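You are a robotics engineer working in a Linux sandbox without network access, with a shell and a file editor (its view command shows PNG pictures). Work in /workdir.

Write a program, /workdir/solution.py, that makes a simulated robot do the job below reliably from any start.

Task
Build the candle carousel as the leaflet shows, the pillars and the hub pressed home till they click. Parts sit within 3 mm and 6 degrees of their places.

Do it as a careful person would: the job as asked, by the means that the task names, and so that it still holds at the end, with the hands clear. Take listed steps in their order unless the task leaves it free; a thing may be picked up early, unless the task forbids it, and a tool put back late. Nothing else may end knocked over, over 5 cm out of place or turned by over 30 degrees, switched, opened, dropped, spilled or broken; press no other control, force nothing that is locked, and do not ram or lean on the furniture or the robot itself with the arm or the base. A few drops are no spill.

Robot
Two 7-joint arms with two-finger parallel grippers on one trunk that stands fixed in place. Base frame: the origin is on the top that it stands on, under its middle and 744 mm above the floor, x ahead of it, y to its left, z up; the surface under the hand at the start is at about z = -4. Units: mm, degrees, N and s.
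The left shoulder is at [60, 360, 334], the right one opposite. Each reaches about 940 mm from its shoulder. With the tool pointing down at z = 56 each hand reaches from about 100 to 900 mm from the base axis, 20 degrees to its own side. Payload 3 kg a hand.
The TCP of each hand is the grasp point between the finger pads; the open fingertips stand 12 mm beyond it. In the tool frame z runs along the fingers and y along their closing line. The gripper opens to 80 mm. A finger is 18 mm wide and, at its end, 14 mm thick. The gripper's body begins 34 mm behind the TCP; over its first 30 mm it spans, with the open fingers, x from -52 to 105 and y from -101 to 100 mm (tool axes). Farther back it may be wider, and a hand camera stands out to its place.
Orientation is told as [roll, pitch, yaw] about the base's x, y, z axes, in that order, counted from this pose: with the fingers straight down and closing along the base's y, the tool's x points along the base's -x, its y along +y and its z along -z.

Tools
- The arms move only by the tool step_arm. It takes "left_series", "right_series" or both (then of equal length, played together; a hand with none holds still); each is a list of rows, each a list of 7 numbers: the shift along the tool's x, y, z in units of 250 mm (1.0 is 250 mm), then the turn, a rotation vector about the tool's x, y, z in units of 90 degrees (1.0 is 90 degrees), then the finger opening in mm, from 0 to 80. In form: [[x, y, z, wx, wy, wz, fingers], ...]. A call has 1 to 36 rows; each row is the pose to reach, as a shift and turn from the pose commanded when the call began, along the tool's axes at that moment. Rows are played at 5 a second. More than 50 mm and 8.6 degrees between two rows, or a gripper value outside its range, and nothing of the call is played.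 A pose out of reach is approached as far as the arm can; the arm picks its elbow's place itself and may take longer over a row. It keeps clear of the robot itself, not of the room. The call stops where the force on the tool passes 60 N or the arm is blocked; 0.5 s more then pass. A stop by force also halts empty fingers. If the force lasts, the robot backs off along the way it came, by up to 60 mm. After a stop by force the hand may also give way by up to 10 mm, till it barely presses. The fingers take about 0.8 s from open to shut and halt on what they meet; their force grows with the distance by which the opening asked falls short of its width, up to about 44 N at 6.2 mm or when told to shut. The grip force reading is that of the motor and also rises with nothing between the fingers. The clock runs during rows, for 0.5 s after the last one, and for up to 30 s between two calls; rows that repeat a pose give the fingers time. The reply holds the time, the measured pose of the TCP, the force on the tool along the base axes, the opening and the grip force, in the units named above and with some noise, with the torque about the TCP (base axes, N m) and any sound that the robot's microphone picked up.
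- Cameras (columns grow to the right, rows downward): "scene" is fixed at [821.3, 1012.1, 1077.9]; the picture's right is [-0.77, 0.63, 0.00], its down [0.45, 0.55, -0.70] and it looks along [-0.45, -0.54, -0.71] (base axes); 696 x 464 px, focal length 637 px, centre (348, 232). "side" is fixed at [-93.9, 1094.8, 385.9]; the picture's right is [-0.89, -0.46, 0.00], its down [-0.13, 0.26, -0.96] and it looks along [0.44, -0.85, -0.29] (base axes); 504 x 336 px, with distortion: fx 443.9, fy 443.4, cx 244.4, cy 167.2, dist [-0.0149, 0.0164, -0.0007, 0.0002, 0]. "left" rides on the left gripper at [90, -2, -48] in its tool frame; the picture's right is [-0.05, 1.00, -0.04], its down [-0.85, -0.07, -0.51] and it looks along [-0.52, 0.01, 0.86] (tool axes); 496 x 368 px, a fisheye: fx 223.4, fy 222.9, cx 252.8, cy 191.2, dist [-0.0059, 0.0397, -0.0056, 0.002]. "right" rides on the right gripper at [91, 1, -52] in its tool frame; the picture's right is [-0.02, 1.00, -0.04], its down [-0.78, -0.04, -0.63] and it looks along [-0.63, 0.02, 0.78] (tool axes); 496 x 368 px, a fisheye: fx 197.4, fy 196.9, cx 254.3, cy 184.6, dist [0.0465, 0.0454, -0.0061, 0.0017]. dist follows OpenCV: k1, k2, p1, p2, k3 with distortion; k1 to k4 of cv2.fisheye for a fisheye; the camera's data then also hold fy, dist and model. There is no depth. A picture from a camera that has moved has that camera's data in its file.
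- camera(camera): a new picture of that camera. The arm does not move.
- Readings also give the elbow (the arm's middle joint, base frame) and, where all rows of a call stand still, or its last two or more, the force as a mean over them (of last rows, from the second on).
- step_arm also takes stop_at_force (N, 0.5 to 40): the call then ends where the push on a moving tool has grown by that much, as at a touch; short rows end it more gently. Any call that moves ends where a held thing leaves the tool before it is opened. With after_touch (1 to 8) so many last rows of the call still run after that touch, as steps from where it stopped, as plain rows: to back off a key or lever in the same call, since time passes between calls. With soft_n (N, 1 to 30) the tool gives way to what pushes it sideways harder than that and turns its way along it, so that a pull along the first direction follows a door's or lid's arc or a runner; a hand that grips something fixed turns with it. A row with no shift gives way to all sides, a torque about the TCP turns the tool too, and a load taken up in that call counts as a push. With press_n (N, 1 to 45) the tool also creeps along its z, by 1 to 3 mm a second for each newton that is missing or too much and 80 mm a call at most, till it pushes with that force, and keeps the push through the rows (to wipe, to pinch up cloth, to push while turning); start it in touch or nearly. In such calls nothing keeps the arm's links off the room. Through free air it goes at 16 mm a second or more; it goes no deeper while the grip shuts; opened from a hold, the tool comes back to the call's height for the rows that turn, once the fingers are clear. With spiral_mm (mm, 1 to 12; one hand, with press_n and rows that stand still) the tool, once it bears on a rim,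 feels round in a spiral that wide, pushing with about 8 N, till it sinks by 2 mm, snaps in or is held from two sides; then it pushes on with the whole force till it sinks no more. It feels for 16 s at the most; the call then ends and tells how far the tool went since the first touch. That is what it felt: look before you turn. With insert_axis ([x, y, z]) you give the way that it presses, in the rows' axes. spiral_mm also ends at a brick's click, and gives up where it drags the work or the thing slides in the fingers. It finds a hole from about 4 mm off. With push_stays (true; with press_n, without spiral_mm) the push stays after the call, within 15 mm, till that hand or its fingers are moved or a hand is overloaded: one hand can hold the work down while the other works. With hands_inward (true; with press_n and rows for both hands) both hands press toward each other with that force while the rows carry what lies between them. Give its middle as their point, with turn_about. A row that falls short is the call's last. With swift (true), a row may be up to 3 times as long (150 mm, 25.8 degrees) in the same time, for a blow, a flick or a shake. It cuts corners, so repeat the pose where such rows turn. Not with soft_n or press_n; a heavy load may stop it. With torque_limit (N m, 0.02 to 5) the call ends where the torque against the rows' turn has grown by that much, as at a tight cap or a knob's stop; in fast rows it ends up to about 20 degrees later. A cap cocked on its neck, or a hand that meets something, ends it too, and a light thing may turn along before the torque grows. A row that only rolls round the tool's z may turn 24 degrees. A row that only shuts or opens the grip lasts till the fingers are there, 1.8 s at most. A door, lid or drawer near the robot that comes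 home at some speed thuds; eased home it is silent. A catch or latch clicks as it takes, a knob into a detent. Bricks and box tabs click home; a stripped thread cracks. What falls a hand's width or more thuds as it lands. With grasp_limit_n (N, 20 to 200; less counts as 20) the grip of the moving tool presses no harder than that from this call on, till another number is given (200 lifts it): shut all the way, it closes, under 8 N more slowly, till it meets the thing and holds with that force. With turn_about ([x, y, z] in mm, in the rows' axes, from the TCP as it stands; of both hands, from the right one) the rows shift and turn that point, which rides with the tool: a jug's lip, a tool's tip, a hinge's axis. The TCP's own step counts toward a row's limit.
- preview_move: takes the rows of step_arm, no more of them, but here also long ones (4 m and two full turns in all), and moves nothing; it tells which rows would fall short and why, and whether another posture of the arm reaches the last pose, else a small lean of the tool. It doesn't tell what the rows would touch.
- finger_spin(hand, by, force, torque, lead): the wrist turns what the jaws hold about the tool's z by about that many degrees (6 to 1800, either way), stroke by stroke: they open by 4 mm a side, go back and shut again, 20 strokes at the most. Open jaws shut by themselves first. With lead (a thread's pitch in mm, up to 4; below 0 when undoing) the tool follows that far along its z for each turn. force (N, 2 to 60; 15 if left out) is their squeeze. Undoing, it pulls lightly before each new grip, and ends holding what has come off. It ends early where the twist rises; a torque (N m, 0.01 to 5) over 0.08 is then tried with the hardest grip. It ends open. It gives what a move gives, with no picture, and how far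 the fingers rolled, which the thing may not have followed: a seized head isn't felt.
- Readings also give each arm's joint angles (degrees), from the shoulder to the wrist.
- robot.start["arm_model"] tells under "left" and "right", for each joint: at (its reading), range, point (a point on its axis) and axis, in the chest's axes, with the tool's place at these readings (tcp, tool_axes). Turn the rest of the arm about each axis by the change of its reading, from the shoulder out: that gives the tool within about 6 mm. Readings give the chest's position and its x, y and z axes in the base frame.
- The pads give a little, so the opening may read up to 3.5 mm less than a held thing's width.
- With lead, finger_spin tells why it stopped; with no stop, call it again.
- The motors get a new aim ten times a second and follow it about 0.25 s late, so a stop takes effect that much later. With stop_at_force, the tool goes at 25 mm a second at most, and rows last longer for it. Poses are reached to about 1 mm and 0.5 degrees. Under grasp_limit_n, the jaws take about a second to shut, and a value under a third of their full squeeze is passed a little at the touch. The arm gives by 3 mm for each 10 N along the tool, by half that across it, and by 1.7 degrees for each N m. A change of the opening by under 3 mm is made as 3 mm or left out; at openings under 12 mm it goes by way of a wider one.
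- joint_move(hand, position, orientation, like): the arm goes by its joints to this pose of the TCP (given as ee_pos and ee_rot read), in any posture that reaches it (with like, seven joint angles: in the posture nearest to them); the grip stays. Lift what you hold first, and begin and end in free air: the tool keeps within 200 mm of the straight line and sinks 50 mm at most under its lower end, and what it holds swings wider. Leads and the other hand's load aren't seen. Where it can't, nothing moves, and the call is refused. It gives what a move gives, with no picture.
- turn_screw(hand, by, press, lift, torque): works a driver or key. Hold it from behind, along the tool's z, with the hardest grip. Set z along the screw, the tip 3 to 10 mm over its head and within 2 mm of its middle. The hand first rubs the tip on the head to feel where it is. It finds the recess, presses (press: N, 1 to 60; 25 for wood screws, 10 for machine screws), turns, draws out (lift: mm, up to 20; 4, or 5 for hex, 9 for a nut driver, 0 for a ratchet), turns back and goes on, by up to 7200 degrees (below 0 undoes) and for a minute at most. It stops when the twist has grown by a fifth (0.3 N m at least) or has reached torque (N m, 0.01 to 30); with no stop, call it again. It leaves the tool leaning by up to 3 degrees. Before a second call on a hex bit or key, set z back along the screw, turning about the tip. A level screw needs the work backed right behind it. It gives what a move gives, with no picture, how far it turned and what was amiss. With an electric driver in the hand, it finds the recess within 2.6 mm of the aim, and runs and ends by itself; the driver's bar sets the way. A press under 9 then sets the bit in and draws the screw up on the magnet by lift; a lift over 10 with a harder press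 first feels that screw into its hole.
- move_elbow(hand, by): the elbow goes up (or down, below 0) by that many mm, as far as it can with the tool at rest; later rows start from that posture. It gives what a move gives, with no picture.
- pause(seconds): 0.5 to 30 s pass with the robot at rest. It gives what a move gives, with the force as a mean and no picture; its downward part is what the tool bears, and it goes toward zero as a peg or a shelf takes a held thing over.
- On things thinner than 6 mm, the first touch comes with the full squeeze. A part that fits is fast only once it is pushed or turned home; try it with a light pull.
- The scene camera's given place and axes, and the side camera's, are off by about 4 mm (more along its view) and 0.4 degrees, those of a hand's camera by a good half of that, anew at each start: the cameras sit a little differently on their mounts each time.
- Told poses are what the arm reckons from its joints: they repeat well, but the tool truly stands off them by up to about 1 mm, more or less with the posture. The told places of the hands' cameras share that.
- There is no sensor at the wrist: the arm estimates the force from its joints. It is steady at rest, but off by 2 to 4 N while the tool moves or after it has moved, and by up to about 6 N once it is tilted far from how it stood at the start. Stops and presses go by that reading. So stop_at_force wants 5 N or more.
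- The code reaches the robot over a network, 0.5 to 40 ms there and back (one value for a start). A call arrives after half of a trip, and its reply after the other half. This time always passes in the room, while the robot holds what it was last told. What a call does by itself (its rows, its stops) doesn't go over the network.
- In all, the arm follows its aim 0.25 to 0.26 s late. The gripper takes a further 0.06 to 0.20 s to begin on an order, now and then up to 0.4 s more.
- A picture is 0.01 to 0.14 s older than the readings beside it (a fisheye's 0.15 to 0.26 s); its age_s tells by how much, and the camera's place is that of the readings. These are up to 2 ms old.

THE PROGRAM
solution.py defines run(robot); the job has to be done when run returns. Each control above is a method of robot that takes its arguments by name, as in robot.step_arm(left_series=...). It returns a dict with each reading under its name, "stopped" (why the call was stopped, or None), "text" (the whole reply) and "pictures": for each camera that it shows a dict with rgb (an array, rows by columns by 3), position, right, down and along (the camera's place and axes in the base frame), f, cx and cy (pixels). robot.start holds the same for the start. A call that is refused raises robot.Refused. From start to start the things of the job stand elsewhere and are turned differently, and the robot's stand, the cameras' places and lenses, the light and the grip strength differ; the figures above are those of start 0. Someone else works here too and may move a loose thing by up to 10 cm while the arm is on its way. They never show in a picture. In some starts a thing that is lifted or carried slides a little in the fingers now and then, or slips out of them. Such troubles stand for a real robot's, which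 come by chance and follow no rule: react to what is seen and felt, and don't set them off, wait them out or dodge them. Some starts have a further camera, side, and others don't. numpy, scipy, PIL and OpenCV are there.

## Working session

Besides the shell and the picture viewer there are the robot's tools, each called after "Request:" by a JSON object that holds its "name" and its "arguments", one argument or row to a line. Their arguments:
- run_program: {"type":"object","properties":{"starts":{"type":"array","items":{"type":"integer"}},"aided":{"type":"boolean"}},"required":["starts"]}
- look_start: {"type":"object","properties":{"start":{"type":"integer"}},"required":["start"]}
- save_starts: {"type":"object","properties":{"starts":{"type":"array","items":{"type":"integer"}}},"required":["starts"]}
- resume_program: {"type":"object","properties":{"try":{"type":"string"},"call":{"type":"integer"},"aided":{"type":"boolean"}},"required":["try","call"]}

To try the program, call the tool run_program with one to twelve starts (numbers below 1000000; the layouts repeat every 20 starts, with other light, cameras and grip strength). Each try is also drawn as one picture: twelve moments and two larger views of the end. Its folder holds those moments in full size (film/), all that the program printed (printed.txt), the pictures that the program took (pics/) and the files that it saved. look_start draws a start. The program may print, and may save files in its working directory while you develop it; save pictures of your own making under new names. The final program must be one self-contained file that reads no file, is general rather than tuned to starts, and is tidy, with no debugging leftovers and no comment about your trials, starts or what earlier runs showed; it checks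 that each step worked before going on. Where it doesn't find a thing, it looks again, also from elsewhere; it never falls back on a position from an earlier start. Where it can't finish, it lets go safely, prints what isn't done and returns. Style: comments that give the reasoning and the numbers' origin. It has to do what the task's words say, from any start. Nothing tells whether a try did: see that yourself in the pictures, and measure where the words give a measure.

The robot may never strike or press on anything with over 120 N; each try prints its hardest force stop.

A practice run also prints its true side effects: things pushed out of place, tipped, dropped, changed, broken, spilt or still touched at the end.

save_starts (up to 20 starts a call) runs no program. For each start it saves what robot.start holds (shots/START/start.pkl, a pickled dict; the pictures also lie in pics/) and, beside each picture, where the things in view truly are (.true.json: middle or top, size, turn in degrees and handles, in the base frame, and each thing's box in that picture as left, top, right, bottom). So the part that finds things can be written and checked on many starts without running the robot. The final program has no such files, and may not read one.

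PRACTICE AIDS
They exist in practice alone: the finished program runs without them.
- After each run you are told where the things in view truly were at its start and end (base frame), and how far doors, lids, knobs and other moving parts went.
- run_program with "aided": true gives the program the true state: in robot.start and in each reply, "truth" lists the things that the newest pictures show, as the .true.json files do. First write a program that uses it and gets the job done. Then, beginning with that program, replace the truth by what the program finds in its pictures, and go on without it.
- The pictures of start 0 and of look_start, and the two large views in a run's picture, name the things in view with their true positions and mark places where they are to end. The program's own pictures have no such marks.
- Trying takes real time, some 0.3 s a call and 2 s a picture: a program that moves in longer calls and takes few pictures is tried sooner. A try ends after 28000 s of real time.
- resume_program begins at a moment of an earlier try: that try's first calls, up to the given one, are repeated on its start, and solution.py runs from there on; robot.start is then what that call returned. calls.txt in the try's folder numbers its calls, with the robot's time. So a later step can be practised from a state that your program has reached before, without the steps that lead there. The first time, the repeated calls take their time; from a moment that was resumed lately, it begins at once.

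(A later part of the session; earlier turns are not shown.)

```bash
cd /workdir && cat src/i_plan.py
```

```text
# ---------------------------------------------------------------------------
# Planning one part's move: which part, which seat, which arm, and from which side
# ---------------------------------------------------------------------------
class Seat:
    """A place on another thing. The part goes in over its last depth mm and fits again after period degrees."""

    def __init__(self, kind, owner, local, depth, period):
        self.kind, self.owner, self.local, self.depth, self.period = kind, owner, local, depth, period

    @property
    def pose(self):
        return self.owner.pose @ self.local

    def height_of(self, thing):
        return (inverse(self.pose) @ thing.pose)[2, 3]


# point: lies between the pads. width: of the part there. opening: on the way to it.
# tilts: of the hand against the part's axis, the best first. turns: about that axis.
Grip = namedtuple("Grip", "point width opening tilts turns", defaults=[range(0, 360, 6)])
STEEP = (0, 10, -10, 17, 24, -20, 32, 40, 48)
LEANING = (20, 25, 15, 30, 36, 42, 50, -20, -30, 8, -10, 0)  # the wrist leans away from the spindle
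VANE_BLOCK = (18.5, 0, 34)
# Each kind's grips, the firmest first; the higher ones keep the gripper's body over close neighbours.
GRIPS = {
    # Tall parts are held as far down as that body, 34 mm behind the TCP, allows.
    "spindle": [Grip((0, 0, 192), 6, 28, STEEP)],
    "pillar": [Grip((0, 0, 148), 16, 36, STEEP, range(0, 360, 12))],
    "disc": [Grip((0, 0, z), 17, 32, STEEP) for z in (27, 34, 39)],
    "toadstool": [Grip((0, 0, 41), 28, 44, LEANING), Grip((0, 0, 45), 28, 38, LEANING)],
    "bell": [Grip((0, 0, 39), 20, 40, LEANING), Grip((0, 0, 44), 19, 32, LEANING)],
    # Its slopes may squeeze it out, so the fingertips best reach down to its foot; its tip then passes that body.
    "tree": [Grip((0, 0, 24), 25.5, 42, (30, 36, 42, 50)), Grip((0, 0, 31), 23.5, 40, LEANING),
             Grip((0, 0, 48), 17.3, 32, LEANING)],
    "candle": [Grip((0, 0, z), 14, 30, LEANING, range(0, 360, 12)) for z in (56, 66)],
    "crown": [Grip((0, 0, 22), 28, 44, STEEP)],
    "hub": [Grip((0, 0, 34), 58, 76, STEEP, range(0, 360, 15)), Grip((0, 0, 42), 58, 70, STEEP)],
    "vane": [Grip(VANE_BLOCK, 12, 28, STEEP, (0, 180))],
}
# On its way down the spindle the disc is held from the side: below 65 degrees the spindle meets the camera.
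SIDE_GRIP = Grip((0, 0, 28), 17, 28, (71,))
# A part that has fallen over is taken by its foot, which leaves the usual grip free for the other hand.
UPENDED = [sign * tilt for tilt in (*range(100, 181, 10), *range(90, 39, -10)) for sign in (1, -1)]
FOOT_GRIPS = {
    **dict.fromkeys(SPOTS, [Grip((0, 0, 3.5), 22, 42, UPENDED)]),
    "spindle": [Grip((0, 0, z), 6, 20, UPENDED) for z in (60, 100, 140)],
    "pillar": [Grip((0, 0, z), 16.5, 28, UPENDED) for z in (95, 60, 120, 24)],
    "candle": [Grip((0, 0, z), 14, 26, UPENDED) for z in (22, 8)],
    "crown": [Grip(polar(50, angle, 4.5), 14.6, 32, UPENDED, (angle, angle + 180)) for angle in (90, 210, 330)],
    "hub": [Grip((0, 0, 1), 17, 34, UPENDED)],
    "vane": [Grip((0, 0, z), 8, 24, UPENDED, (90, 270)) for z in (5, 2)],
    "disc": [],
}
RACK_GRIP = Grip((0, 0, 27), 22, 46, (0,))
HAND_GAP = 130  # from this far apart one hand goes straight to the other
DETOUR = 40  # the cost of putting a part down elsewhere first; that of a grasp with hardly any room is 24
LOOSER = 12  # and that of taking the next grip
EASY_REACH = 300  # nearer to its shoulder a hand comes down to the table only with a tilt of 20 degrees or more


class Stand:
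    """The hand at one end of a move: at grasp in the frame of its subject, which is a thing or a seat."""

    def __init__(self, arm, subject, grasp, opening, rise, balls):
        self.arm, self.subject, self.grasp, self.rise, self.balls = arm, subject, grasp, rise, balls
        self.tool, self.cost, self.hand = subject.pose @ grasp, np.inf, arm.hand(opening)
        self.depth = 12  # how far the fingertips reach past the point that they are to hold
        loose = isinstance(subject, Thing) and subject.parent is None
        if loose:  # a part that lies flat is taken with the very tips, which just clear its ground
            sunk = max(subject.skin[:, 2].min() + 1 - apply(self.tool, self.hand.skin)[:, 2].min(), 0)
            if sunk > 13:
                return
            self.tool, self.depth = shifted(self.tool, UP * sunk), self.depth - sunk
            self.grasp = inverse(subject.pose) @ self.tool
        wrist = apply(self.tool, (0, 0, -215)) - arm.chain.shoulder
        if norm(wrist[:2]) > 200 and norm(wrist) < 800:
            body = apply(self.tool, self.hand.skin[self.hand.skin[:, 2] < -30])
            ground = arm.world.table + (RACK_TOP if loose and arm.world.may_meet_rack(subject, body) else RIM_TOP)
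            gap = min(arm.gap(self.hand, self.tool, balls), body[:, 2].min() - ground)
            # The pictures place things to 2 mm; from 14 mm on, more room is worth nothing.
            if gap > 2:
                self.cost = max(14 - gap, 0) ** 2 / 6 + max(norm(wrist) - 620, 0) / 15
                self.cost += abs(wrap(bearing(self.tool[:3, 1]) - 90 - bearing(wrist))) / 120  # the wrist's roll
                self.cost += 10 * sum(np.abs((self.tool - T) / (1, 1, 1, 50)).max() < 0.4 for T in arm.world.failures)

    @property
    def retreat(self):
        """The shifts by which the hand leaves a part that it has placed; from the side it first clears the spindle."""
        if isinstance(self.subject, Thing):
            return []
        back = -30 * self.tool[:3, 2]
        return [back, back + 45 * UP] if self.subject.kind == "disc" and self.subject.depth else [45 * UP]

    @cached_property
    def posture(self):
        """The joints rise mm above this stand, if the arm can come straight down from there; else None.

        Near the shoulder, or in the other hand, a part can be reached only along the tilted fingers.
        """
        arm, back = self.arm, -self.tool[:3, 2]
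        ways = [UP, back / back[2]] if isinstance(self.subject, Thing) and back[2] > 0.6 else [UP]
        if self.subject is arm.other.held:
            ways = [back]
        for way, joints in product(ways, arm.chain.postures(self.tool)):
            lifts = np.linspace(0, self.rise, 3 + int(self.rise / 80))
            for shift in [*self.retreat, *np.outer(lifts, way)]:
                T = shifted(self.tool, shift)
                joints = arm.chain.solve(T, joints)
                if not arm.chain.is_easy(joints) or arm.link_gap(joints, self.balls) < 8:
                    break
                if arm.gap(self.hand, T, self.balls) < 0:
                    break
                if shift[:2].any() and arm.gap(arm.hand(40), T, self.balls) < 2:
                    break
            else:
                if arm.can_leave(joints, self.balls):
                    return joints
        return None

    def confirm(self, tool):
        """The clearances hold only near the pose for which they were worked out."""
        change = inverse(self.tool) @ tool
        if norm(change[:3, 3]) > 12 or norm(turn_of(change[:3, :3])) > 10:
            raise Changed("a close look calls for another plan")

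    def corrected(self):
        """The tool's pose at the thing as it was seen last. The hub is round, so its turn doesn't count."""
        T, planned = self.subject.pose, self.tool @ inverse(self.grasp)
        if self.subject.kind == "hub":
            T = pose(T[:3, 3], turn_onto(planned[:3, 2], T[:3, 2]) @ planned[:3, :3])
        self.confirm(T @ self.grasp)
        return T @ self.grasp

    @property
    def strain(self):
        """The posture's cost: a swung or folded elbow, a twisted or straight wrist leave few ways out."""
        if self.posture is None:
            return np.inf
        _, _, swing, fold, twist, bend, _ = self.posture
        excess = abs(swing) - 15, fold - 160, fold - 168, abs(twist) - 50, 10 - bend
        trapped = isinstance(self.subject, Thing) and not self.arm.laden(
            self.subject.shape, inverse(self.grasp)).can_leave(self.posture, self.balls)
        return np.maximum(excess, 0) @ (0.2, 0.3, 2, 0.1, 0.3) + 12 * trapped


Move = namedtuple("Move", "cost pick place grip")
NO_MOVE = Move(np.inf, None, None, None)


def cheapest(moves, best):
    """The cheapest of these moves and the best one so far; postures take long to find, so they come last."""
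    for move in sorted(moves, key=lambda move: move.cost):
        cost = move.cost
        for end in filter(None, (move.pick, move.place)):
            cost += end.strain if cost < best.cost else 0
        if cost < best.cost:
            best = move._replace(cost=cost)
    return best


def grasp_of(grip, scale, turned, tilt):
    return pose(vec(*grip.point) * scale, tool_axes(turned, tilt))


def plan_picks(world, arm, things, grip, grasps):
    """Yields (key, stand) for the grasps, on each of the things, at which the open hand has room."""
    shape, giver, hand = things[0].shape, arm.other, arm.hand(grip.opening)
    for thing in things:
        in_rack = thing.kind == "vane" and not world.is_fallen("vane", thing.pose)  # its grip ends just above that
        balls = arm.fixtures([thing] + world.all("tray") * in_rack)
        for key, grasp in grasps.items():
            rise = HAND_GAP if giver.held else max(thing.skin[:, 2].max() - (thing.pose @ grasp)[2, 3] + 35, 50)
            stand = Stand(arm, thing, grasp, grip.opening, rise, balls)
            if stand.cost < np.inf:
                room = shape.clearance(hand, stand.grasp)
                for opening in (giver.width, giver.width + 10) if giver.held else ():
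                    room = min(room, 0.5 * giver.hand(opening).clearance(hand, thing.local @ grasp) - 0.5)
                # Where the fingers stand and shut, with 2 mm to spare. A point may be stray, so none forbids a grasp.
                x, y, z = apply(inverse(stand.tool), thing.clutter).T
                hits = np.sum((abs(x) < 11) & (abs(y) > grip.width / 2) & (abs(y) < grip.opening / 2 + 17) & (z < 14))
                stand.cost += 2 * max(3 - room, 0) + min(8 * hits, DETOUR + 15 + hits / 5)
                if room > 0.5:
                    yield key, stand


def plan_move(world, arms, things, seats, grips):
    """The cheapest move of one of the things to one of the seats; a part that is held already has no pick."""
    holder, grip, best = next((arm for arm in arms if arm.held), None), grips[0], NO_MOVE
    # The part will have left its old place, and the side grip is made to pass the spindle.
    passed = things + (world.all("spindle") if grip is SIDE_GRIP else [])
    for rank, tilt in enumerate(grip.tilts[:1] if holder else grip.tilts):
        for arm in [holder] if holder else sorted(arms, key=lambda arm: arm.is_parked):
            reluctance = 2 * rank + arm.is_parked
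            if reluctance >= best.cost:
                continue
            if holder:  # a vane fits only one way round
                turns = [0] if arm.held.kind == "vane" else grip.turns
                grasps = {turned: upright((0, 0, 0), turned) @ inverse(arm.held.local) for turned in turns}
                picks = [(0, None, 0)]
            else:
                grasps = {turned: grasp_of(grip, world.scale, turned, tilt) for turned in grip.turns}
                picks = [(turned, stand, stand.cost) for turned, stand in plan_picks(world, arm, things, grip, grasps)
                         if reluctance + stand.cost < best.cost]
            balls, opening, moves = arm.fixtures(passed), (arm.width if holder else grip.width) + 7, []
            for seat, turned in product(seats, grasps):
                fitting = [(pick, cost) for azimuth, pick, cost in picks if (azimuth - turned) % seat.period == 0]
                if fitting:
                    place = Stand(arm, seat, grasps[turned], opening, seat.depth + 25, balls)
                    moves += [Move(reluctance + cost + place.cost, pick, place, grip) for pick, cost in fitting]
            best = cheapest(moves, best)
    if holder or len(grips) < 2 or best.cost < LOOSER:
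        return best
    looser = plan_move(world, arms, things, seats, grips[1:])
    return looser if looser.cost + LOOSER < best.cost else best


def ground_grasps(grip, scale, lying):
    """The wide gripper gets down to a lying part only from above and with its closing line about level."""
    grasps = {key: grasp_of(grip, scale, *key) for key in product(grip.turns, grip.tilts)}
    return {key: T for key, T in grasps.items() if abs((lying @ T)[2, 1]) < 0.15 < -(lying @ T)[2, 2]}


def pinches(thing):
    """Grasps across any limb of a lying part, with a level closing line, as {width: {key: grasp}}."""
    found, skin = {}, thing.skin
    spots = apply(thing.pose, [thing.shape.middle, *(point for point, _ in thing.shape.core)])
    spots = spots[np.unique(np.round(spots / 12), axis=0, return_index=True)[1]]
    for index, yaw, tilt in product(range(len(spots)), range(0, 360, 6), (0, 10, -10, 20, 30, 36, 42, 55)):
        tool = pose(spots[index], tool_axes(yaw, tilt))
        x, y, z = apply(inverse(tool), skin).T
        ends = [y[(np.abs(x - half) < 6) & (np.abs(z) < 12) & (np.abs(y) < 40)] for half in (-5, 5)]
        # The pads must lie about flat on it, or they would turn it or squeeze it out.
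        if min(map(len, ends)) > 1 and abs(ends[0].max() - ends[1].max()) + abs(ends[0].min() - ends[1].min()) < 5:
            low, high = min(map(min, ends)), max(map(max, ends))
            grasp = inverse(thing.pose) @ tool @ pose((0, (low + high) / 2, 0))
            found.setdefault(round(high - low), {})[index, yaw, tilt] = grasp
    return {width: grasps for width, grasps in found.items() if 4 < width < 66}


def plan_rescue(world, arms, thing):
    """A pick of a fallen part by its foot; else, to move it to where there is room, wherever the fingers get at it."""
    best = NO_MOVE
    for grip, arm in product(FOOT_GRIPS[thing.kind], arms):
        picks = plan_picks(world, arm, [thing], grip, ground_grasps(grip, world.scale, thing.pose))
        best = cheapest([Move(stand.cost + grip.tilts.index(tilt) / 3, stand, None, grip)
                         for (_, tilt), stand in picks], best)
    moves = []
    for (width, grasps), arm in product(pinches(thing).items() if best.cost > DETOUR else (), arms):
        grip = Grip(None, width / world.scale, width + 12, ())
        for (_, _, tilt), stand in plan_picks(world, arm, [thing], grip, grasps):
            awkwardness = (abs(tilt) + norm(stand.tool[:3, 3] - thing.middle)) / 10
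            moves.append(Move(DETOUR + stand.cost + awkwardness, stand, None, grip))
    return cheapest(moves, best)


def plan_rest(world, arm, lying):
    """A move that sets the held part, as it was lying, on the bare table: between the trays or around the right one.

    Its pick is the one to follow, for which there has to be room too, and best all round, as it may tip or roll.
    """
    thing, base, balls, moves = arm.held, world.the("base"), arm.fixtures(), []
    lying = shifted(lying, -vec(*apply(lying, thing.shape.middle)[:2], apply(lying, thing.shape.skin)[:, 2].min()))
    grip = (FOOT_GRIPS[thing.kind] * int(lean_of(lying) > 45) + GRIPS[thing.kind])[0]
    again = min(ground_grasps(grip, world.scale, lying).values(), key=lambda T: (lying @ T)[2, 2],
                default=inverse(thing.local))
    tall = balls[balls[:, 2] > world.table + 35]
    for x, y, yaw in product(range(180, 581, 40), (30, *range(0, int(world.right_edge) + 60, -45)), range(0, 360, 30)):
        seat = Seat(thing.kind, base, inverse(base.pose) @ upright((x, y, world.table), yaw) @ lying, 0, 360)
        if arm.gap(thing.shape, seat.pose, balls) > 15:
            place = Stand(arm, seat, inverse(thing.local), arm.width + 16, 50, balls)
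            pick = Stand(arm, seat, again, grip.opening, 50, balls)
            room = (norm(tall[:, :2] - (x, y)) - tall[:, 3]).min()
            moves.append(Move(place.cost + pick.cost + max(200 - room, 0) / 20, pick, place, grip))
    return cheapest(moves, NO_MOVE)


def meeting_poses(arm):
    """Yields tool poses, over the carousel, at which the held part and the fingers point alike to the other hand."""
    foot = -arm.held.local[:3, 2]
    facing, half = np.copysign(1, foot[0]), angle_between(foot, UP) / 2
    for more, swing in product((0, 20, -20), (0, 30, -30)):
        yield pose((400, 0, 400), tool_axes(swing - 90 * arm.side * facing, -facing * min(half + more, 85)))


def plan_tray_path(world, arm, vanes):
    """Two poses through which the tray can be slid so that these vanes are far enough from the shoulder, or None."""
    tray, shoulder = world.the("tray"), arm.chain.shoulder
    balls = world.obstacles([tray, *world.on_tray()])
    balls = balls[balls[:, 2] < world.table + 40]
    balls[:, 2] = world.table + 2
    grips = apply(inverse(tray.pose), [apply(vane.pose, VANE_BLOCK) for vane in vanes])

    def moved(x, y, yaw):
        return shifted(tray.pose @ upright((0, 0, 0), yaw), (x, y, 0))

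    def gaps(T):
        """To each ball, and to the plate under the arm, which ends 100 mm ahead of the shoulder."""
        return np.r_[tray.shape.distance(apply(inverse(T), balls[:, :3])) - balls[:, 3],
                     apply(T, tray.shape.skin)[:, 0].min() - shoulder[0] - 100]

    needed = np.minimum(gaps(tray.pose) - 2, 15)
    # The table reaches over 200 mm beyond the tray's far and outer sides. A degree of turn counts like 4 mm.
    goals = sorted(grid(range(0, 201, 20), range(-160, 21, 20), (0, 15, 30)), key=lambda goal: norm(goal * (1, 1, 4)))
    for distance, goal in product((EASY_REACH + 20, EASY_REACH - 10, EASY_REACH - 40), goals[1:]):
        if norm((apply(moved(*goal), grips) - shoulder)[:, :2]).min() > distance:
            for corner in goal * [(0.5, 0.5, 0.5), (0.4, 1, 0.5), (0.2, 1, 0), (0, 1, 0)]:
                way = [*np.linspace(goal, corner, 6), *np.linspace(corner, 0, 6)]
                if all((gaps(moved(*point)) > needed).all() for point in way):
                    return [moved(*corner), moved(*goal)]
    return None


def plan_tray_grip(world, arm, path):
    """The best stand at an empty hole of the rack from which the hand can follow the tray's path."""
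    tray, stands = world.the("tray"), []
    balls, beyond = arm.fixtures([tray]), arm.fixtures([tray, *world.on_tray()])
    for x, yaw in product((125, 75, 25, -25), (0, 180)):
        grasp = pose((vec(x, 0, 0) + RACK_GRIP.point) * world.scale, tool_axes(yaw))
        stand = Stand(arm, tray, grasp, RACK_GRIP.opening, 50, balls)
        if stand.cost + stand.strain < np.inf:
            if all(arm.chain.is_easy(arm.chain.solve(T @ grasp, stand.posture))
                   and arm.gap(arm.hand(RACK_GRIP.opening), T @ grasp, beyond) > 15 for T in path):
                stands.append(stand)
    if not stands:
        raise Failed("the hand can't take the tray")
    return min(stands, key=lambda stand: stand.cost + stand.strain)
```

```bash
cd /workdir && sed -n 1,270p src/k_build.py
```

```text
# ---------------------------------------------------------------------------
# Building
# ---------------------------------------------------------------------------
# The leaflet's steps, in its order. A place is (part, what it goes on, radius, angle, height, depth of the fit).
STEPS = [
    [("spindle", "base", 0, 0, 22, 24)],
    [("disc", "base", 0, 0, 51.3, 185.7)],
    [(kind, "disc", PEG_RING, angle, 6.3, 10.2) for kind, (_, angle) in SPOTS.items()],
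    [("candle", "base", CANDLE_RING, angle, 22.8, 15.2) for angle in (30, 150, 270)],
    [("pillar", "base", PILLAR_RING, angle, 24, 16) for angle in (90, 210, 330)],
    [("crown", "base", 0, 0, 189.8, 46.6)],
    [("hub", "crown", 0, 0, 32.5, 14.5)],
    [("vane", "hub", VANE_RING, angle, 21, 18.2) for angle in range(0, 360, 60)],
]
CLICKING = ("pillar", "hub")
TIGHT = ("candle", *CLICKING)
HARDEST_PRESS = 50  # N; no fit needs more than 42, and the reading may be off by 6
CLICKS = {"click", "snap"}  # what the microphone may call it
ASIDE = {"disc": 110, "crown": 50, "hub": 50, "vane": 75}  # they hide their seats till they are moved this far
# The fits have about 0.6 mm of play, and the pictures err most along the camera's view.
PROBES = [(0, 0), (1.3, 0), (-1.3, 0), (0, 1.3), (0, -1.3), (2.6, 0), (-2.6, 0)]
PATIENCE = 15  # setbacks with one part before the job is given up

Source = namedtuple("Source", "grip posture pose seat local")


class Builder:
    def __init__(self, robot):
        self.world = World()
        self.arms = left, right = [Arm(robot, name, self.world) for name in ("left", "right")]
        left.other, right.other = right, left
        self.lookout = Lookout(self.world, self.arms)
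        self.seats, self.flaws = {}, []
        self.arm, self.source = left, None  # the arm at work, and where it took its part from
        self.tray_way_back = None

    def open_seats(self, step):
        """The seats of a step that are still empty."""
        scale = self.world.scale
        for kind, owner, radius, angle, height, depth in step:
            period = 120 if kind == "disc" else PERIODS.get(kind, 1)
            local = upright(polar(radius, angle, height) * scale, angle)
            self.seats.setdefault((kind, angle), Seat(kind, self.world.the(owner), local, depth * scale, period))
        seats = [self.seats[kind, angle] for kind, _, _, angle, _, _ in step]
        return [seat for seat in seats if all(thing.seat is not seat for thing in self.world.things)]

    def build(self):
        setbacks = fumbles = 0  # since a seat was filled, and since a part was gripped
        while (seats := next(filter(None, map(self.open_seats, STEPS)), None)) or self.tray_way_back:
            try:
                if self.arm.has_slid:
                    self.sight_held(self.arm.look())
                self.lookout.find_lost(self.arm)
                if fumbles % 4 == 3:
                    self.put_back()
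                    raise Changed("it was put down, as a fresh grip may do better")
                if not seats:
                    self.return_tray()
                elif not self.free_vanes(seats) and self.advance(seats) in seats:
                    setbacks = 0
            except Failed as failure:
                kinds = " or ".join(sorted({seat.kind for seat in seats})) or "tray"
                print(f"Setback with the {kinds}: {failure}")
                self.arm = self.arm.other if self.arm.other.held else self.arm
                setbacks, fumbles = setbacks + 1, fumbles + 1
                if setbacks > PATIENCE or isinstance(failure, Missing):
                    raise
            fumbles *= bool(self.arm.held)

    def free_vanes(self, seats):
        """Slides the tray outward once all vanes left on it are too near the shoulder; tells whether it did."""
        arm, vanes = self.arms[1], [thing for thing in self.world.on_tray() if thing.kind == "vane"]
        if seats[0].kind != "vane" or self.arm.held or self.tray_way_back or not 0 < len(vanes) < COUNTS["vane"]:
            return False
        if max(norm((vane.pose[:3, 3] - arm.chain.shoulder)[:2]) for vane in vanes) > EASY_REACH:
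            return False
        path = plan_tray_path(self.world, arm, vanes)
        if path:
            self.slide_tray(path, [path[0], self.world.the("tray").pose])
        return bool(path)

    def return_tray(self):
        self.slide_tray(self.tray_way_back, None)

    def slide_tray(self, path, way_back):
        """Drags the tray by its rack through these poses."""
        def level(T):
            return upright((*T[:2, 3], self.world.table), bearing(T[:3, 0]))

        def follow(T):
            for thing, place in places.items():
                thing.pose = level(T) @ place

        self.arm = arm = self.arms[1]
        tray = self.world.the("tray")
        stand = plan_tray_grip(self.world, arm, path)
        arm.other.park()
        self.take_hold(stand, RACK_GRIP)
        grasp = inverse(level(tray.pose)) @ arm.pose
        places = {thing: inverse(level(tray.pose)) @ thing.pose for thing in [tray, *self.world.on_tray()]}
        try:
            # It weighs about 4 N, so a push of 15 N means that it has met something.
            if any(arm.feel(level(T) @ grasp, force=15) > 15 for T in path):
                way_back = way_back or path[-1:]
                raise Failed("the tray met something")
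        finally:
            self.tray_way_back = way_back
            follow(arm.pose @ inverse(grasp))
            arm.grip(RACK_GRIP.opening)
            arm.move(shifted(arm.pose, 90 * UP))
        follow(self.sight(tray, [arm.look()]).pose)

    def plan(self, arms, things, seats):
        """The move that takes one of these like parts to a seat, or else to a socket to be gripped anew there."""
        world, part, kind = self.world, things[0], things[0].kind
        goals = [seat for seat in seats if seat.kind == kind]
        # The sockets are free till the pillars come.
        sockets = [pose(polar(PILLAR_RING, angle, 39.5) * world.scale) for angle in (90, 210, 330)]
        stages = [Seat(kind, world.the("base"), socket, 0, 60) for socket in sockets
                  if not any(np.allclose(socket, stage.local) for stage in part.stages)]
        if kind != "disc":
            move = plan_move(world, arms, things, goals, GRIPS[kind])
            direct = kind not in SPOTS or part.stages or (move.place and move.place.cost < 20)
        elif part.seat or (part.parent and self.source.grip is SIDE_GRIP):
            if (move := plan_move(world, arms, things, goals, [SIDE_GRIP])).cost > 35:
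                goals[0].period = 6  # it spins freely, so the turn that the leaflet shows is only the first choice
                move = plan_move(world, arms, things, goals, [SIDE_GRIP])
            direct = move.cost < DETOUR + 10 or not part.seat
        else:  # on the tray it lies too low for the side grip
            move, direct = NO_MOVE, False
        detour = NO_MOVE if direct else plan_move(world, arms, things, stages, GRIPS[kind])
        return detour if detour.place else move

    def next_pick(self, seats):
        moves = []
        for kind in sorted({seat.kind for seat in seats}):
            things = [thing for thing in self.world.all(kind) if thing.seat not in self.seats.values()]
            fallen = [thing for thing in things if not thing.seat and self.world.is_fallen(kind, thing.pose)]
            if (move := self.plan(self.arms, things, seats)).pick:
                moves.append(move)
            elif fallen and (move := plan_rescue(self.world, self.arms, fallen[0])).pick:
                return move
        if not moves:
            thing = (fallen or things)[0]
            thing.lost = thing.parent is None  # it may lie otherwise than was seen
            raise Failed("no hand can take it")
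        # Of the figures, the one with the least room goes first, while the disc is still bare.
        return max(moves, key=lambda move: move.place.cost + move.cost - 3 * move.pick.cost)

    def next_for_held(self, seats):
        """Where the held part goes: to its seat or, if it is held by its foot, into the other hand."""
        arm, thing, move = self.arm, self.arm.held, NO_MOVE
        arm.other.park()
        if not any(self.source.grip is grip for grip in FOOT_GRIPS[thing.kind]):
            move = self.plan([arm], [thing], seats)
        else:
            meetings = meeting_poses(arm)
            while not move.pick and (view := arm.look_from(meetings)):
                self.sight_held(view)
                move = self.plan([arm.other], [thing], seats)
        if move is NO_MOVE:
            self.put_back()
            raise Changed("it was put down, as this grip leads nowhere")
        return move

    def advance(self, seats):
        """Takes up the next part, or puts the held one in its seat; returns that part or that seat."""
        move = self.next_for_held(seats) if self.arm.held else self.next_pick(seats)
        stand = move.pick or move.place
        self.arm = stand.arm
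        try:
            if not self.arm.other.held:
                self.arm.other.park()
            if move.pick:
                self.pick(stand, move.grip)
            else:
                self.place(stand)
        except Failed as failure:
            if not isinstance(failure, (Changed, Slipped)):
                self.world.failures.append(stand.tool)
                if move.pick and stand.subject.parent is None:
                    stand.subject.lost = True
            raise
        return stand.subject

    def sight(self, thing, views):
        """Corrects the pose of a thing, after that of what it is mounted on."""
        if thing.seat:
            self.sight(thing.parent, views)
        if thing.seat or thing.kind == "base":
            seen = self.world.sight_mounted(thing, views)
        else:
            seen = self.world.sight_loose(thing.kind, views, thing.pose, [thing])
        if seen.agreement > (0.4 if thing.kind == "spindle" else 0.5):
            thing.pose = seen.pose
        elif seen.count > 100 or not (thing.seat or thing.kind == "base"):  # a held part may hide all of it
            if thing.seat and not thing.seat.depth:
                thing.attach(None)
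            thing.lost = thing.parent is None
            raise Failed(f"the {thing.kind} does not show where it should be")
        return seen

    def sight_held(self, view, doubted=False):
        """Corrects the part's pose in the fingers."""
        arm, thing, taken = self.arm, self.arm.held, view.tool @ self.source.local
        views, others = [view], [*self.world.solids(), (view.hand, view.tool)]
        # Its errors are told at the TCP, with y along the closing line and z along the part.
        about = view.tool @ pose(axes=turn((0, bearing(self.source.local[[2, 0], 2]), 0)))
        spin = {"disc": 8, "crown": 8, "hub": 8, "vane": 4}.get(thing.kind, 0)  # a round neck rolls as the pads shut

        def fit(guess, doubt):
            return Sighting([(thing.shape, np.eye(4))], views, guess, doubt, others, about)

        def merit(rival):
            """The pictures and the opening must both agree, and a pose gains nothing by being half hidden."""
            x, y, z = apply(inverse(view.tool) @ rival.pose, thing.shape.skin).T
            pinched = y[(np.abs(x) < 10) & (z > -9) & (z < 13)]
            misfit = not len(pinched) or not -2 < np.ptp(pinched) - arm.width < 6
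            return 0.4 + (rival.agreement - 0.4) * min(1, (rival.count + 1) / (seen.count + 1)) - 0.2 * misfit

        def as_taken():
            """One view tells little along its own line, and the part's height was well known when it was taken."""
            sags = (0, -3, 3, -6, 6) if thing.kind == "vane" else (0,)  # under the weight of its blade
            return likeliest(fit(nudged(taken, vec(0, 0, 0, 0, sag, rolled), about), (1, 0.7, 0.4, 0.7, 1.5, spin))
                             for sag in sags for rolled in ((0, -12, 12) if thing.kind in THREADED else (0,)))

        def as_slid():
            """It may have slid down or turned between the flat pads; a figure's round head may also roll across."""
            down, roll = view.tool[:3, :3] @ unit(-view.tool[2, :3] * (1, 0, 1)), 3 * (thing.kind in SPOTS)
            hunted = (hunt(thing.shape, views, shifted(taken, down * slide), (2.5, 0, 3, roll, 5, spin), about, others)
                      for slide in range(0, 37, 6))
            return max((fit(T, (2, 0.7, 2, max(roll, 0.7), 3, spin)) for T in (taken, *hunted)), key=merit)

        seen, doubted = as_taken(), doubted or arm.has_slid
        if not doubted and (merit(seen) < 0.85 or norm((seen.pose - taken)[:3, 3]) > 2):
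            doubted = merit(seen) < 0.6 or merit(as_slid()) > merit(seen) + 0.06
        if doubted:
            views += arm.other.look_across(thing.middle)
            seen = as_taken()
            if merit(slid := as_slid()) > merit(seen) + 0.08 / len(views) * (not arm.has_slid):
                seen, taken = slid, slid.pose
        arm.known_width = arm.width
        if seen.agreement < (0.4 if thing.kind == "spindle" else 0.5):
            raise Failed(f"the {thing.kind} does not show in the fingers as it was taken")
        self.source = self.source._replace(local=inverse(view.tool) @ taken)
        thing.local, view.load[0] = inverse(view.tool) @ seen.pose, (thing.shape, seen.pose)
        return seen

    def take_hold(self, stand, grip):
        """Comes down on a thing, with a look from above, and shuts the fingers on it; returns the last view."""
        arm, thing = stand.arm, stand.subject
        arm.grip(grip.opening)
        arm.travel(stand.posture)
        views = [self.lookout.watch(arm)] + ([arm.other.look()] if arm.other.held else [])
        self.sight(thing, views)
        goal, above = stand.corrected(), arm.pose
        arm.move(shifted(goal, 0.7 * (above - stand.tool)[:3, 3]))
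        try:
            free, lying = arm.force, lean_of(thing.pose) > 45
            short, push = arm.feel(goal), (arm.force - free)[2]
            if short > (max(stand.depth - 3, 5) if lying else 2):  # from a tray's rim the tips may still reach it
                raise Failed("the fingers stopped short on their way down")
            if grounded := lying and (short > 1.2 or push > 4):  # they would drag the tray as they shut
                arm.move(shifted(arm.pose, UP * (1.5 + 0.3 * max(push, 0))))
            views.append(arm.look())
            self.sight(thing, views)
            goal = stand.corrected()
            if lying:
```

```bash
cd /workdir && sed -n 271,520p src/k_build.py
```

```text
                goal[2, 3] = max(goal[2, 3], arm.pose[2, 3] - (not grounded))
            arm.settle(goal)
            arm.grip(0, grasp_limit_n=20 if thing.kind in SPOTS else 200)  # a hard grip squeezes a taper out
            # Under the full squeeze the pads give by up to 3.5 mm.
            if not -5 < arm.width - grip.width * self.world.scale < 2 or arm.width < 2:
                raise Failed(f"the fingers shut to {arm.width:.1f} mm")
        except Failed:
            arm.grip(grip.opening)
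            arm.move(above)
            raise
        return views[-1]

    def pick(self, stand, grip):
        arm, giver, thing = stand.arm, stand.arm.other, stand.subject
        before = self.take_hold(stand, grip)
        self.source = Source(grip, stand.posture, thing.pose, thing.seat, inverse(arm.pose) @ thing.pose)
        handed, way_out = giver.held, thing.pose[:3, 2] if lean_of(thing.pose) < 7 else UP
        thing.attach(arm)
        arm.known_width = arm.width
        if handed:
            self.source = self.source._replace(posture=None, pose=pose(thing.pose[:3, 3]))
            giver.grip(giver.width + 10)
            giver.move(giver.pose @ pose((0, 0, -HAND_GAP)), 80)
        elif thing.kind in RACKED:
            arm.move(shifted(arm.pose, way_out * 30), 25)
            if way_out is not UP and self.world.rack_has_risen(thing, self.source.pose, before, arm.look()):
                self.put_back()
                raise Failed("it jammed in its hole")
        else:
            arm.move(shifted(arm.pose, way_out * 8), 50)

    def put_back(self):
        """Sets the held part down: where it stood or, if it had fallen, where there is more room."""
        arm, thing, source = self.arm, self.arm.held, self.source
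        fallen = not source.seat and self.world.is_fallen(thing.kind, source.pose)
        rest = fallen and plan_rest(self.world, arm, source.pose).place
        if not rest and source.posture is None:
            raise Failed("there is no room to put it down")
        arm.other.park()
        if rest or norm((thing.pose - source.pose)[:2, 3]) > 10:
            arm.travel((rest or source).posture)
        above = arm.pose
        if thing.kind in RACKED and not fallen:
            self.enter(arm, shifted(source.pose, UP * 27), shifted(source.pose, -UP))
        else:
            goal = rest.tool if rest else source.pose @ inverse(thing.local)
            arm.settle(shifted(goal, 12 * UP))
            arm.feel(shifted(goal, -2 * UP), 15)
        thing.attach(source.seat and source.seat.owner, source.seat)
        if not fallen:
            thing.pose = source.pose
        arm.grip(arm.width + 16)
        arm.move(above)
        thing.lost = fallen  # it may roll

    @staticmethod
    def enter(arm, outside, inside):
        """Lowers the held part from one pose toward another; tells whether it had to try aside to get past a rim."""
        thing = arm.held
        # A rim stops it after 2 to 4 mm; a tight candle already rubs in its cup a little past that.
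        enough = min(4.5 if thing.kind == "candle" else 7, (outside - inside)[2, 3] - 4)
        for ahead, aside in PROBES:
            probe = turn(UP * (bearing(arm.pose[:3, 1]) - 90)) @ (ahead, aside, 0)
            arm.settle(shifted(outside, probe), thing.local)
            arm.feel(shifted(inside, probe) @ inverse(thing.local), 12)
            if (outside - thing.pose)[2, 3] > enough:
                return bool(ahead or aside)
        arm.move(shifted(arm.pose, 15 * UP), 50)
        raise Failed("it found no way in")

    def place(self, stand):
        arm, seat, thing = stand.arm, stand.subject, stand.arm.held
        spun = stand.grasp @ thing.local  # the part's turn in its seat
        threaded = thing.kind in THREADED and seat.depth > 0
        spindle = self.world.the("spindle")

        def over(height, share=0):
            """The part's pose over its seat; by share it follows the lean of the spindle's tip."""
            tip = apply(spindle.pose, UP * spindle.shape.skin[:, 2].max())
            return shifted(seat.pose @ pose(UP * height) @ spun, share * (tip - seat.pose[:3, 3]) * (1, 1, 0))

        try:
            arm.travel(stand.posture)
            views = [self.lookout.watch(arm)]
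            self.sight_held(views[0])
            if thing.kind in ("disc", "hub"):  # they spin freely, so the hand keeps its turn however they have rolled
                spun = upright((0, 0, 0), bearing((stand.grasp @ thing.local)[:3, 0]))
            if thing.kind in ASIDE and seat.depth:
                views += arm.look_past(ASIDE[thing.kind])
            self.sight(seat.owner, views)
            if threaded:
                self.sight(spindle, views)
            stand.confirm(over(0) @ inverse(thing.local))
            arm.settle(over(seat.depth + 8, threaded), thing.local)
            views.append(arm.look())
            self.sight_held(views[-1])
            if not threaded:
                self.sight(seat.owner, views)
            self.insert(seat, over, threaded)
        except Slipped as failure:
            if norm((thing.pose - seat.pose)[:2, 3]) > 10:
                raise
            print(f"Setback: {failure}")  # from so near it may well have dropped into its seat
        unpressed, thing.lost = thing.lost and thing.kind in TIGHT, False
        thing.stages = [] if seat.depth else [*thing.stages, seat]
        thing.attach(seat.owner, seat)
        thing.pose = over(0) @ pose(axes=turn((0, 2 * (thing.kind == "vane"), 0)))  # a vane droops in its hole
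        arm.grip(arm.width + (9 if thing.kind in ("vane", *SPOTS) else 16))
        for goal in [shifted(arm.pose, shift) for shift in stand.retreat]:
            arm.move(goal)
        views = [arm.look()]
        self.check(thing, views, unpressed)
        if thing.kind in ("spindle", "disc", *SPOTS) and seat.depth:  # its lean follows the load
            self.sight(spindle, views)

    def insert(self, seat, over, threaded):
        """Takes the held part from just over its seat all the way in, or back up."""
        arm, thing = self.arm, self.arm.held
        above, arm.heard = arm.pose, set()
        if threaded and thing.kind != "hub":
            self.enter(arm, over(seat.depth + 2.5, 1), over(seat.depth - 22, 1))
            # Once the tip is through, the part stands the spindle upright.
            for height, speed in ((seat.depth - 24, 12), (15, 25)):
                if arm.feel(over(height) @ inverse(thing.local), speed) > 3:
                    arm.move(above, 50)
                    raise Failed("it caught on the spindle")
            self.enter(arm, over(14), over(-1.5))
        elif self.enter(arm, over(seat.depth + 2.5, threaded), over(-1.5)) and thing.kind in SPOTS:
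            self.sight(seat.owner, [arm.look()])  # the disc spins freely, so a peg may dodge a push
            if norm((thing.pose - seat.pose)[:2, 3]) > 6:
                arm.move(above, 50)
                raise Failed("it went down beside its peg")
        if seat.height_of(thing) < seat.depth - 3 and (thing.kind in TIGHT or seat.height_of(thing) > 1.5):
            self.press(arm, seat)
        if arm.heard & CLICKS or thing.kind == "spindle":  # once in its bearing, that sinks by its own weight
            return
        if seat.height_of(thing) > 2.5:  # it is wedged, or it is home and has slid in the fingers
            self.sight_held(arm.look(), doubted=True)
            self.rock(seat, over)
        if (short := seat.height_of(thing)) > 2.5:
            arm.move(above, 50)
            raise Failed(f"it stopped {short:.1f} mm above its place")
        if thing.kind in CLICKING and not arm.heard & CLICKS:
            self.flaws.append(f"a {thing.kind} was pressed with {HARDEST_PRESS} N, but no click was heard")

    def rock(self, seat, over):
        """Leans a wedged part to each side in turn and pushes on; pulled out, it would lift what it sticks in."""
        arm, thing = self.arm, self.arm.held
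        for lean in [(0, 0)] if thing.kind in TIGHT else [(0, 0), (0, 2.5), (0, -2.5), (2, 0), (-2, 0), (0, 0)]:
            height = seat.height_of(thing)
            if not 2 < height < min(seat.depth - 3, 20) or arm.heard & CLICKS:
                return
            leaning = over(height + 1) @ pose(axes=turn((*lean, 0))) @ inverse(thing.local)
            arm.line(leaning, 12)
            arm.feel(shifted(leaning, -UP * (height + 2.5)), 12)
            if thing.kind in TIGHT or seat.height_of(thing) > 1.5:
                self.press(arm, seat)

    def sits_right(self, thing, views, least):
        """Whether the views show a mounted part within the task's 3 mm and 6 degrees, and that sighting."""
        self.sight(thing.parent, views)
        seen = self.world.sight_mounted(thing, views)
        off = inverse(thing.seat.pose) @ seen.pose
        return seen.agreement > least and norm(off[:3, 3]) < 3 and lean_of(off) < 6, seen

    def check(self, thing, views, unpressed):
        """A part that isn't fast in its seat, not even as seen from other sides, is to be taken up again."""
        right, seen = self.sits_right(thing, views, 0.65)
        if not right:
            right, seen = self.sits_right(thing, views + self.arm.look_around(thing.middle, 170), 0.45)
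        shows = seen.agreement > 0.45
        if not unpressed and (right or (shows and not thing.seat.depth)):
            return
        if not unpressed and (thing.kind in CLICKING or (shows and thing.kind in THREADED)):
            self.flaws.append(f"a {thing.kind} does not show right in its place")  # pulling at it would lift the rest
        elif shows:
            owner = thing.seat.owner
            thing.pose, thing.seat = seen.pose, Seat(thing.kind, owner, inverse(owner.pose) @ seen.pose, 0, 360)
            raise Failed("it does not sit right")
        else:
            thing.attach(None)
            thing.lost = True
            raise Failed("it has not stayed in its place")

    def press(self, arm, seat):
        """Presses the held part home. The arm gives way, so that a step of 3 mm adds only some 7 N."""
        thing, start, rest, aim = arm.held, arm.pose, arm.force, arm.pose
        most = HARDEST_PRESS if thing.kind in TIGHT else 14
        for _ in range(16):
            # Each step also undoes the arm's giving way sideways, which would tilt the part.
            before, goal = arm.pose, pose((*start[:2, 3], arm.pose[2, 3] - 3), start[:3, :3])
            if arm.heard & CLICKS:
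                break
            if arm.line(goal)["stopped"]:
                return  # the robot has backed off by itself
            aim, force = aim @ inverse(before) @ goal, norm(arm.force - rest)
            # On its floor it stops the hand, or from some 20 N on it slides in the fingers.
            on_its_floor = seat.height_of(thing) < (0.7 if force > 16 and (before - arm.pose)[2, 3] < 0.4 else -3)
            if force > most or (on_its_floor and thing.kind not in CLICKING):
                break
        arm.line(arm.pose @ inverse(aim) @ arm.pose)  # the aim comes back to where the tool is

    def let_go(self):
        """Opens the hand only once its part bears on something: its old place, or else whatever is below."""
        try:
            self.put_back()
        except Failed:
            if self.arm.held:
                drop = self.arm.held.skin[:, 2].min() - self.world.table
                self.arm.feel(shifted(self.arm.pose, -UP * drop))
                self.arm.held.attach(None)
                self.arm.grip(self.arm.width + 16)

    def park(self):
        self.arm.park()
        self.arm.other.park()

    def finish(self):
        """Leaves the hands empty and clear, and tells what isn't done."""
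        for step, due in ((self.let_go, self.arm.held), (self.return_tray, self.tray_way_back), (self.park, True)):
            try:
                if due:
                    step()
            except Failed as failure:
                self.flaws.append(str(failure))
        done = [key for key, seat in self.seats.items() if any(thing.seat is seat for thing in self.world.things)]
        left = [kind for step in STEPS for kind, _, _, angle, _, _ in step if (kind, angle) not in done]
        if any(hub.seat and lean_of(hub.pose) > 3.5 for hub in self.world.all("hub")):  # the crown holds it to 1 degree
            self.flaws.append("the spindle leans, as if it had left its bearing")
        if left:
            self.flaws.append("not mounted: " + ", ".join(left))
        print("Not done: " + "; ".join(self.flaws) if self.flaws else "The carousel is built.")


def run(robot):
    builder = Builder(robot)
    try:
        builder.lookout.survey()
        builder.build()
    except Exception as failure:  # whatever went wrong, the hands are to let go and leave
        builder.flaws.append(str(failure) if isinstance(failure, Failed) else repr(failure))
    builder.finish()
```

```bash
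cd /workdir && python3 dev/build.py final && cp -r src src_bak_074 && cp solution.py solution_final_074.py && awk 'length>120{print FILENAME": "FNR}' solution.py; grep -n -i -E "pickle|open\(|truth|imwrite|save|STOP_AT|RESUME|debug|trial|todo" solution.py; python3 -m pyflakes solution.py 2>&1 | head; python3 - <<'E'
import ast,re
s=open('/workdir/solution.py').read()
t=ast.parse(s)
names=set()
for n in ast.walk(t):
    if isinstance(n,(ast.FunctionDef,ast.ClassDef)): names.add(n.name)
for n in t.body:
    if isinstance(n,ast.Assign):
        for x in ast.walk(n.targets[0]):
            if isinstance(x,ast.Name): names.add(x.id)
print([n for n in names if len(re.findall(r'\b'+n+r'\b',s))<2])
E
tail -12 solution.py
```

```text
2523 lines
1290:            if not self.line(goal, speed, stop_at_force=force)["stopped"] or norm((self.pose - before)[:3, 3]) < 1.5:
python3.13: No module named pyflakes
['run']
            self.flaws.append("not mounted: " + ", ".join(left))
        print("Not done: " + "; ".join(self.flaws) if self.flaws else "The carousel is built.")


def run(robot):
    builder = Builder(robot)
    try:
        builder.lookout.survey()
        builder.build()
    except Exception as failure:  # whatever went wrong, the hands are to let go and leave
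        builder.flaws.append(str(failure) if isinstance(failure, Failed) else repr(failure))
    builder.finish()
```

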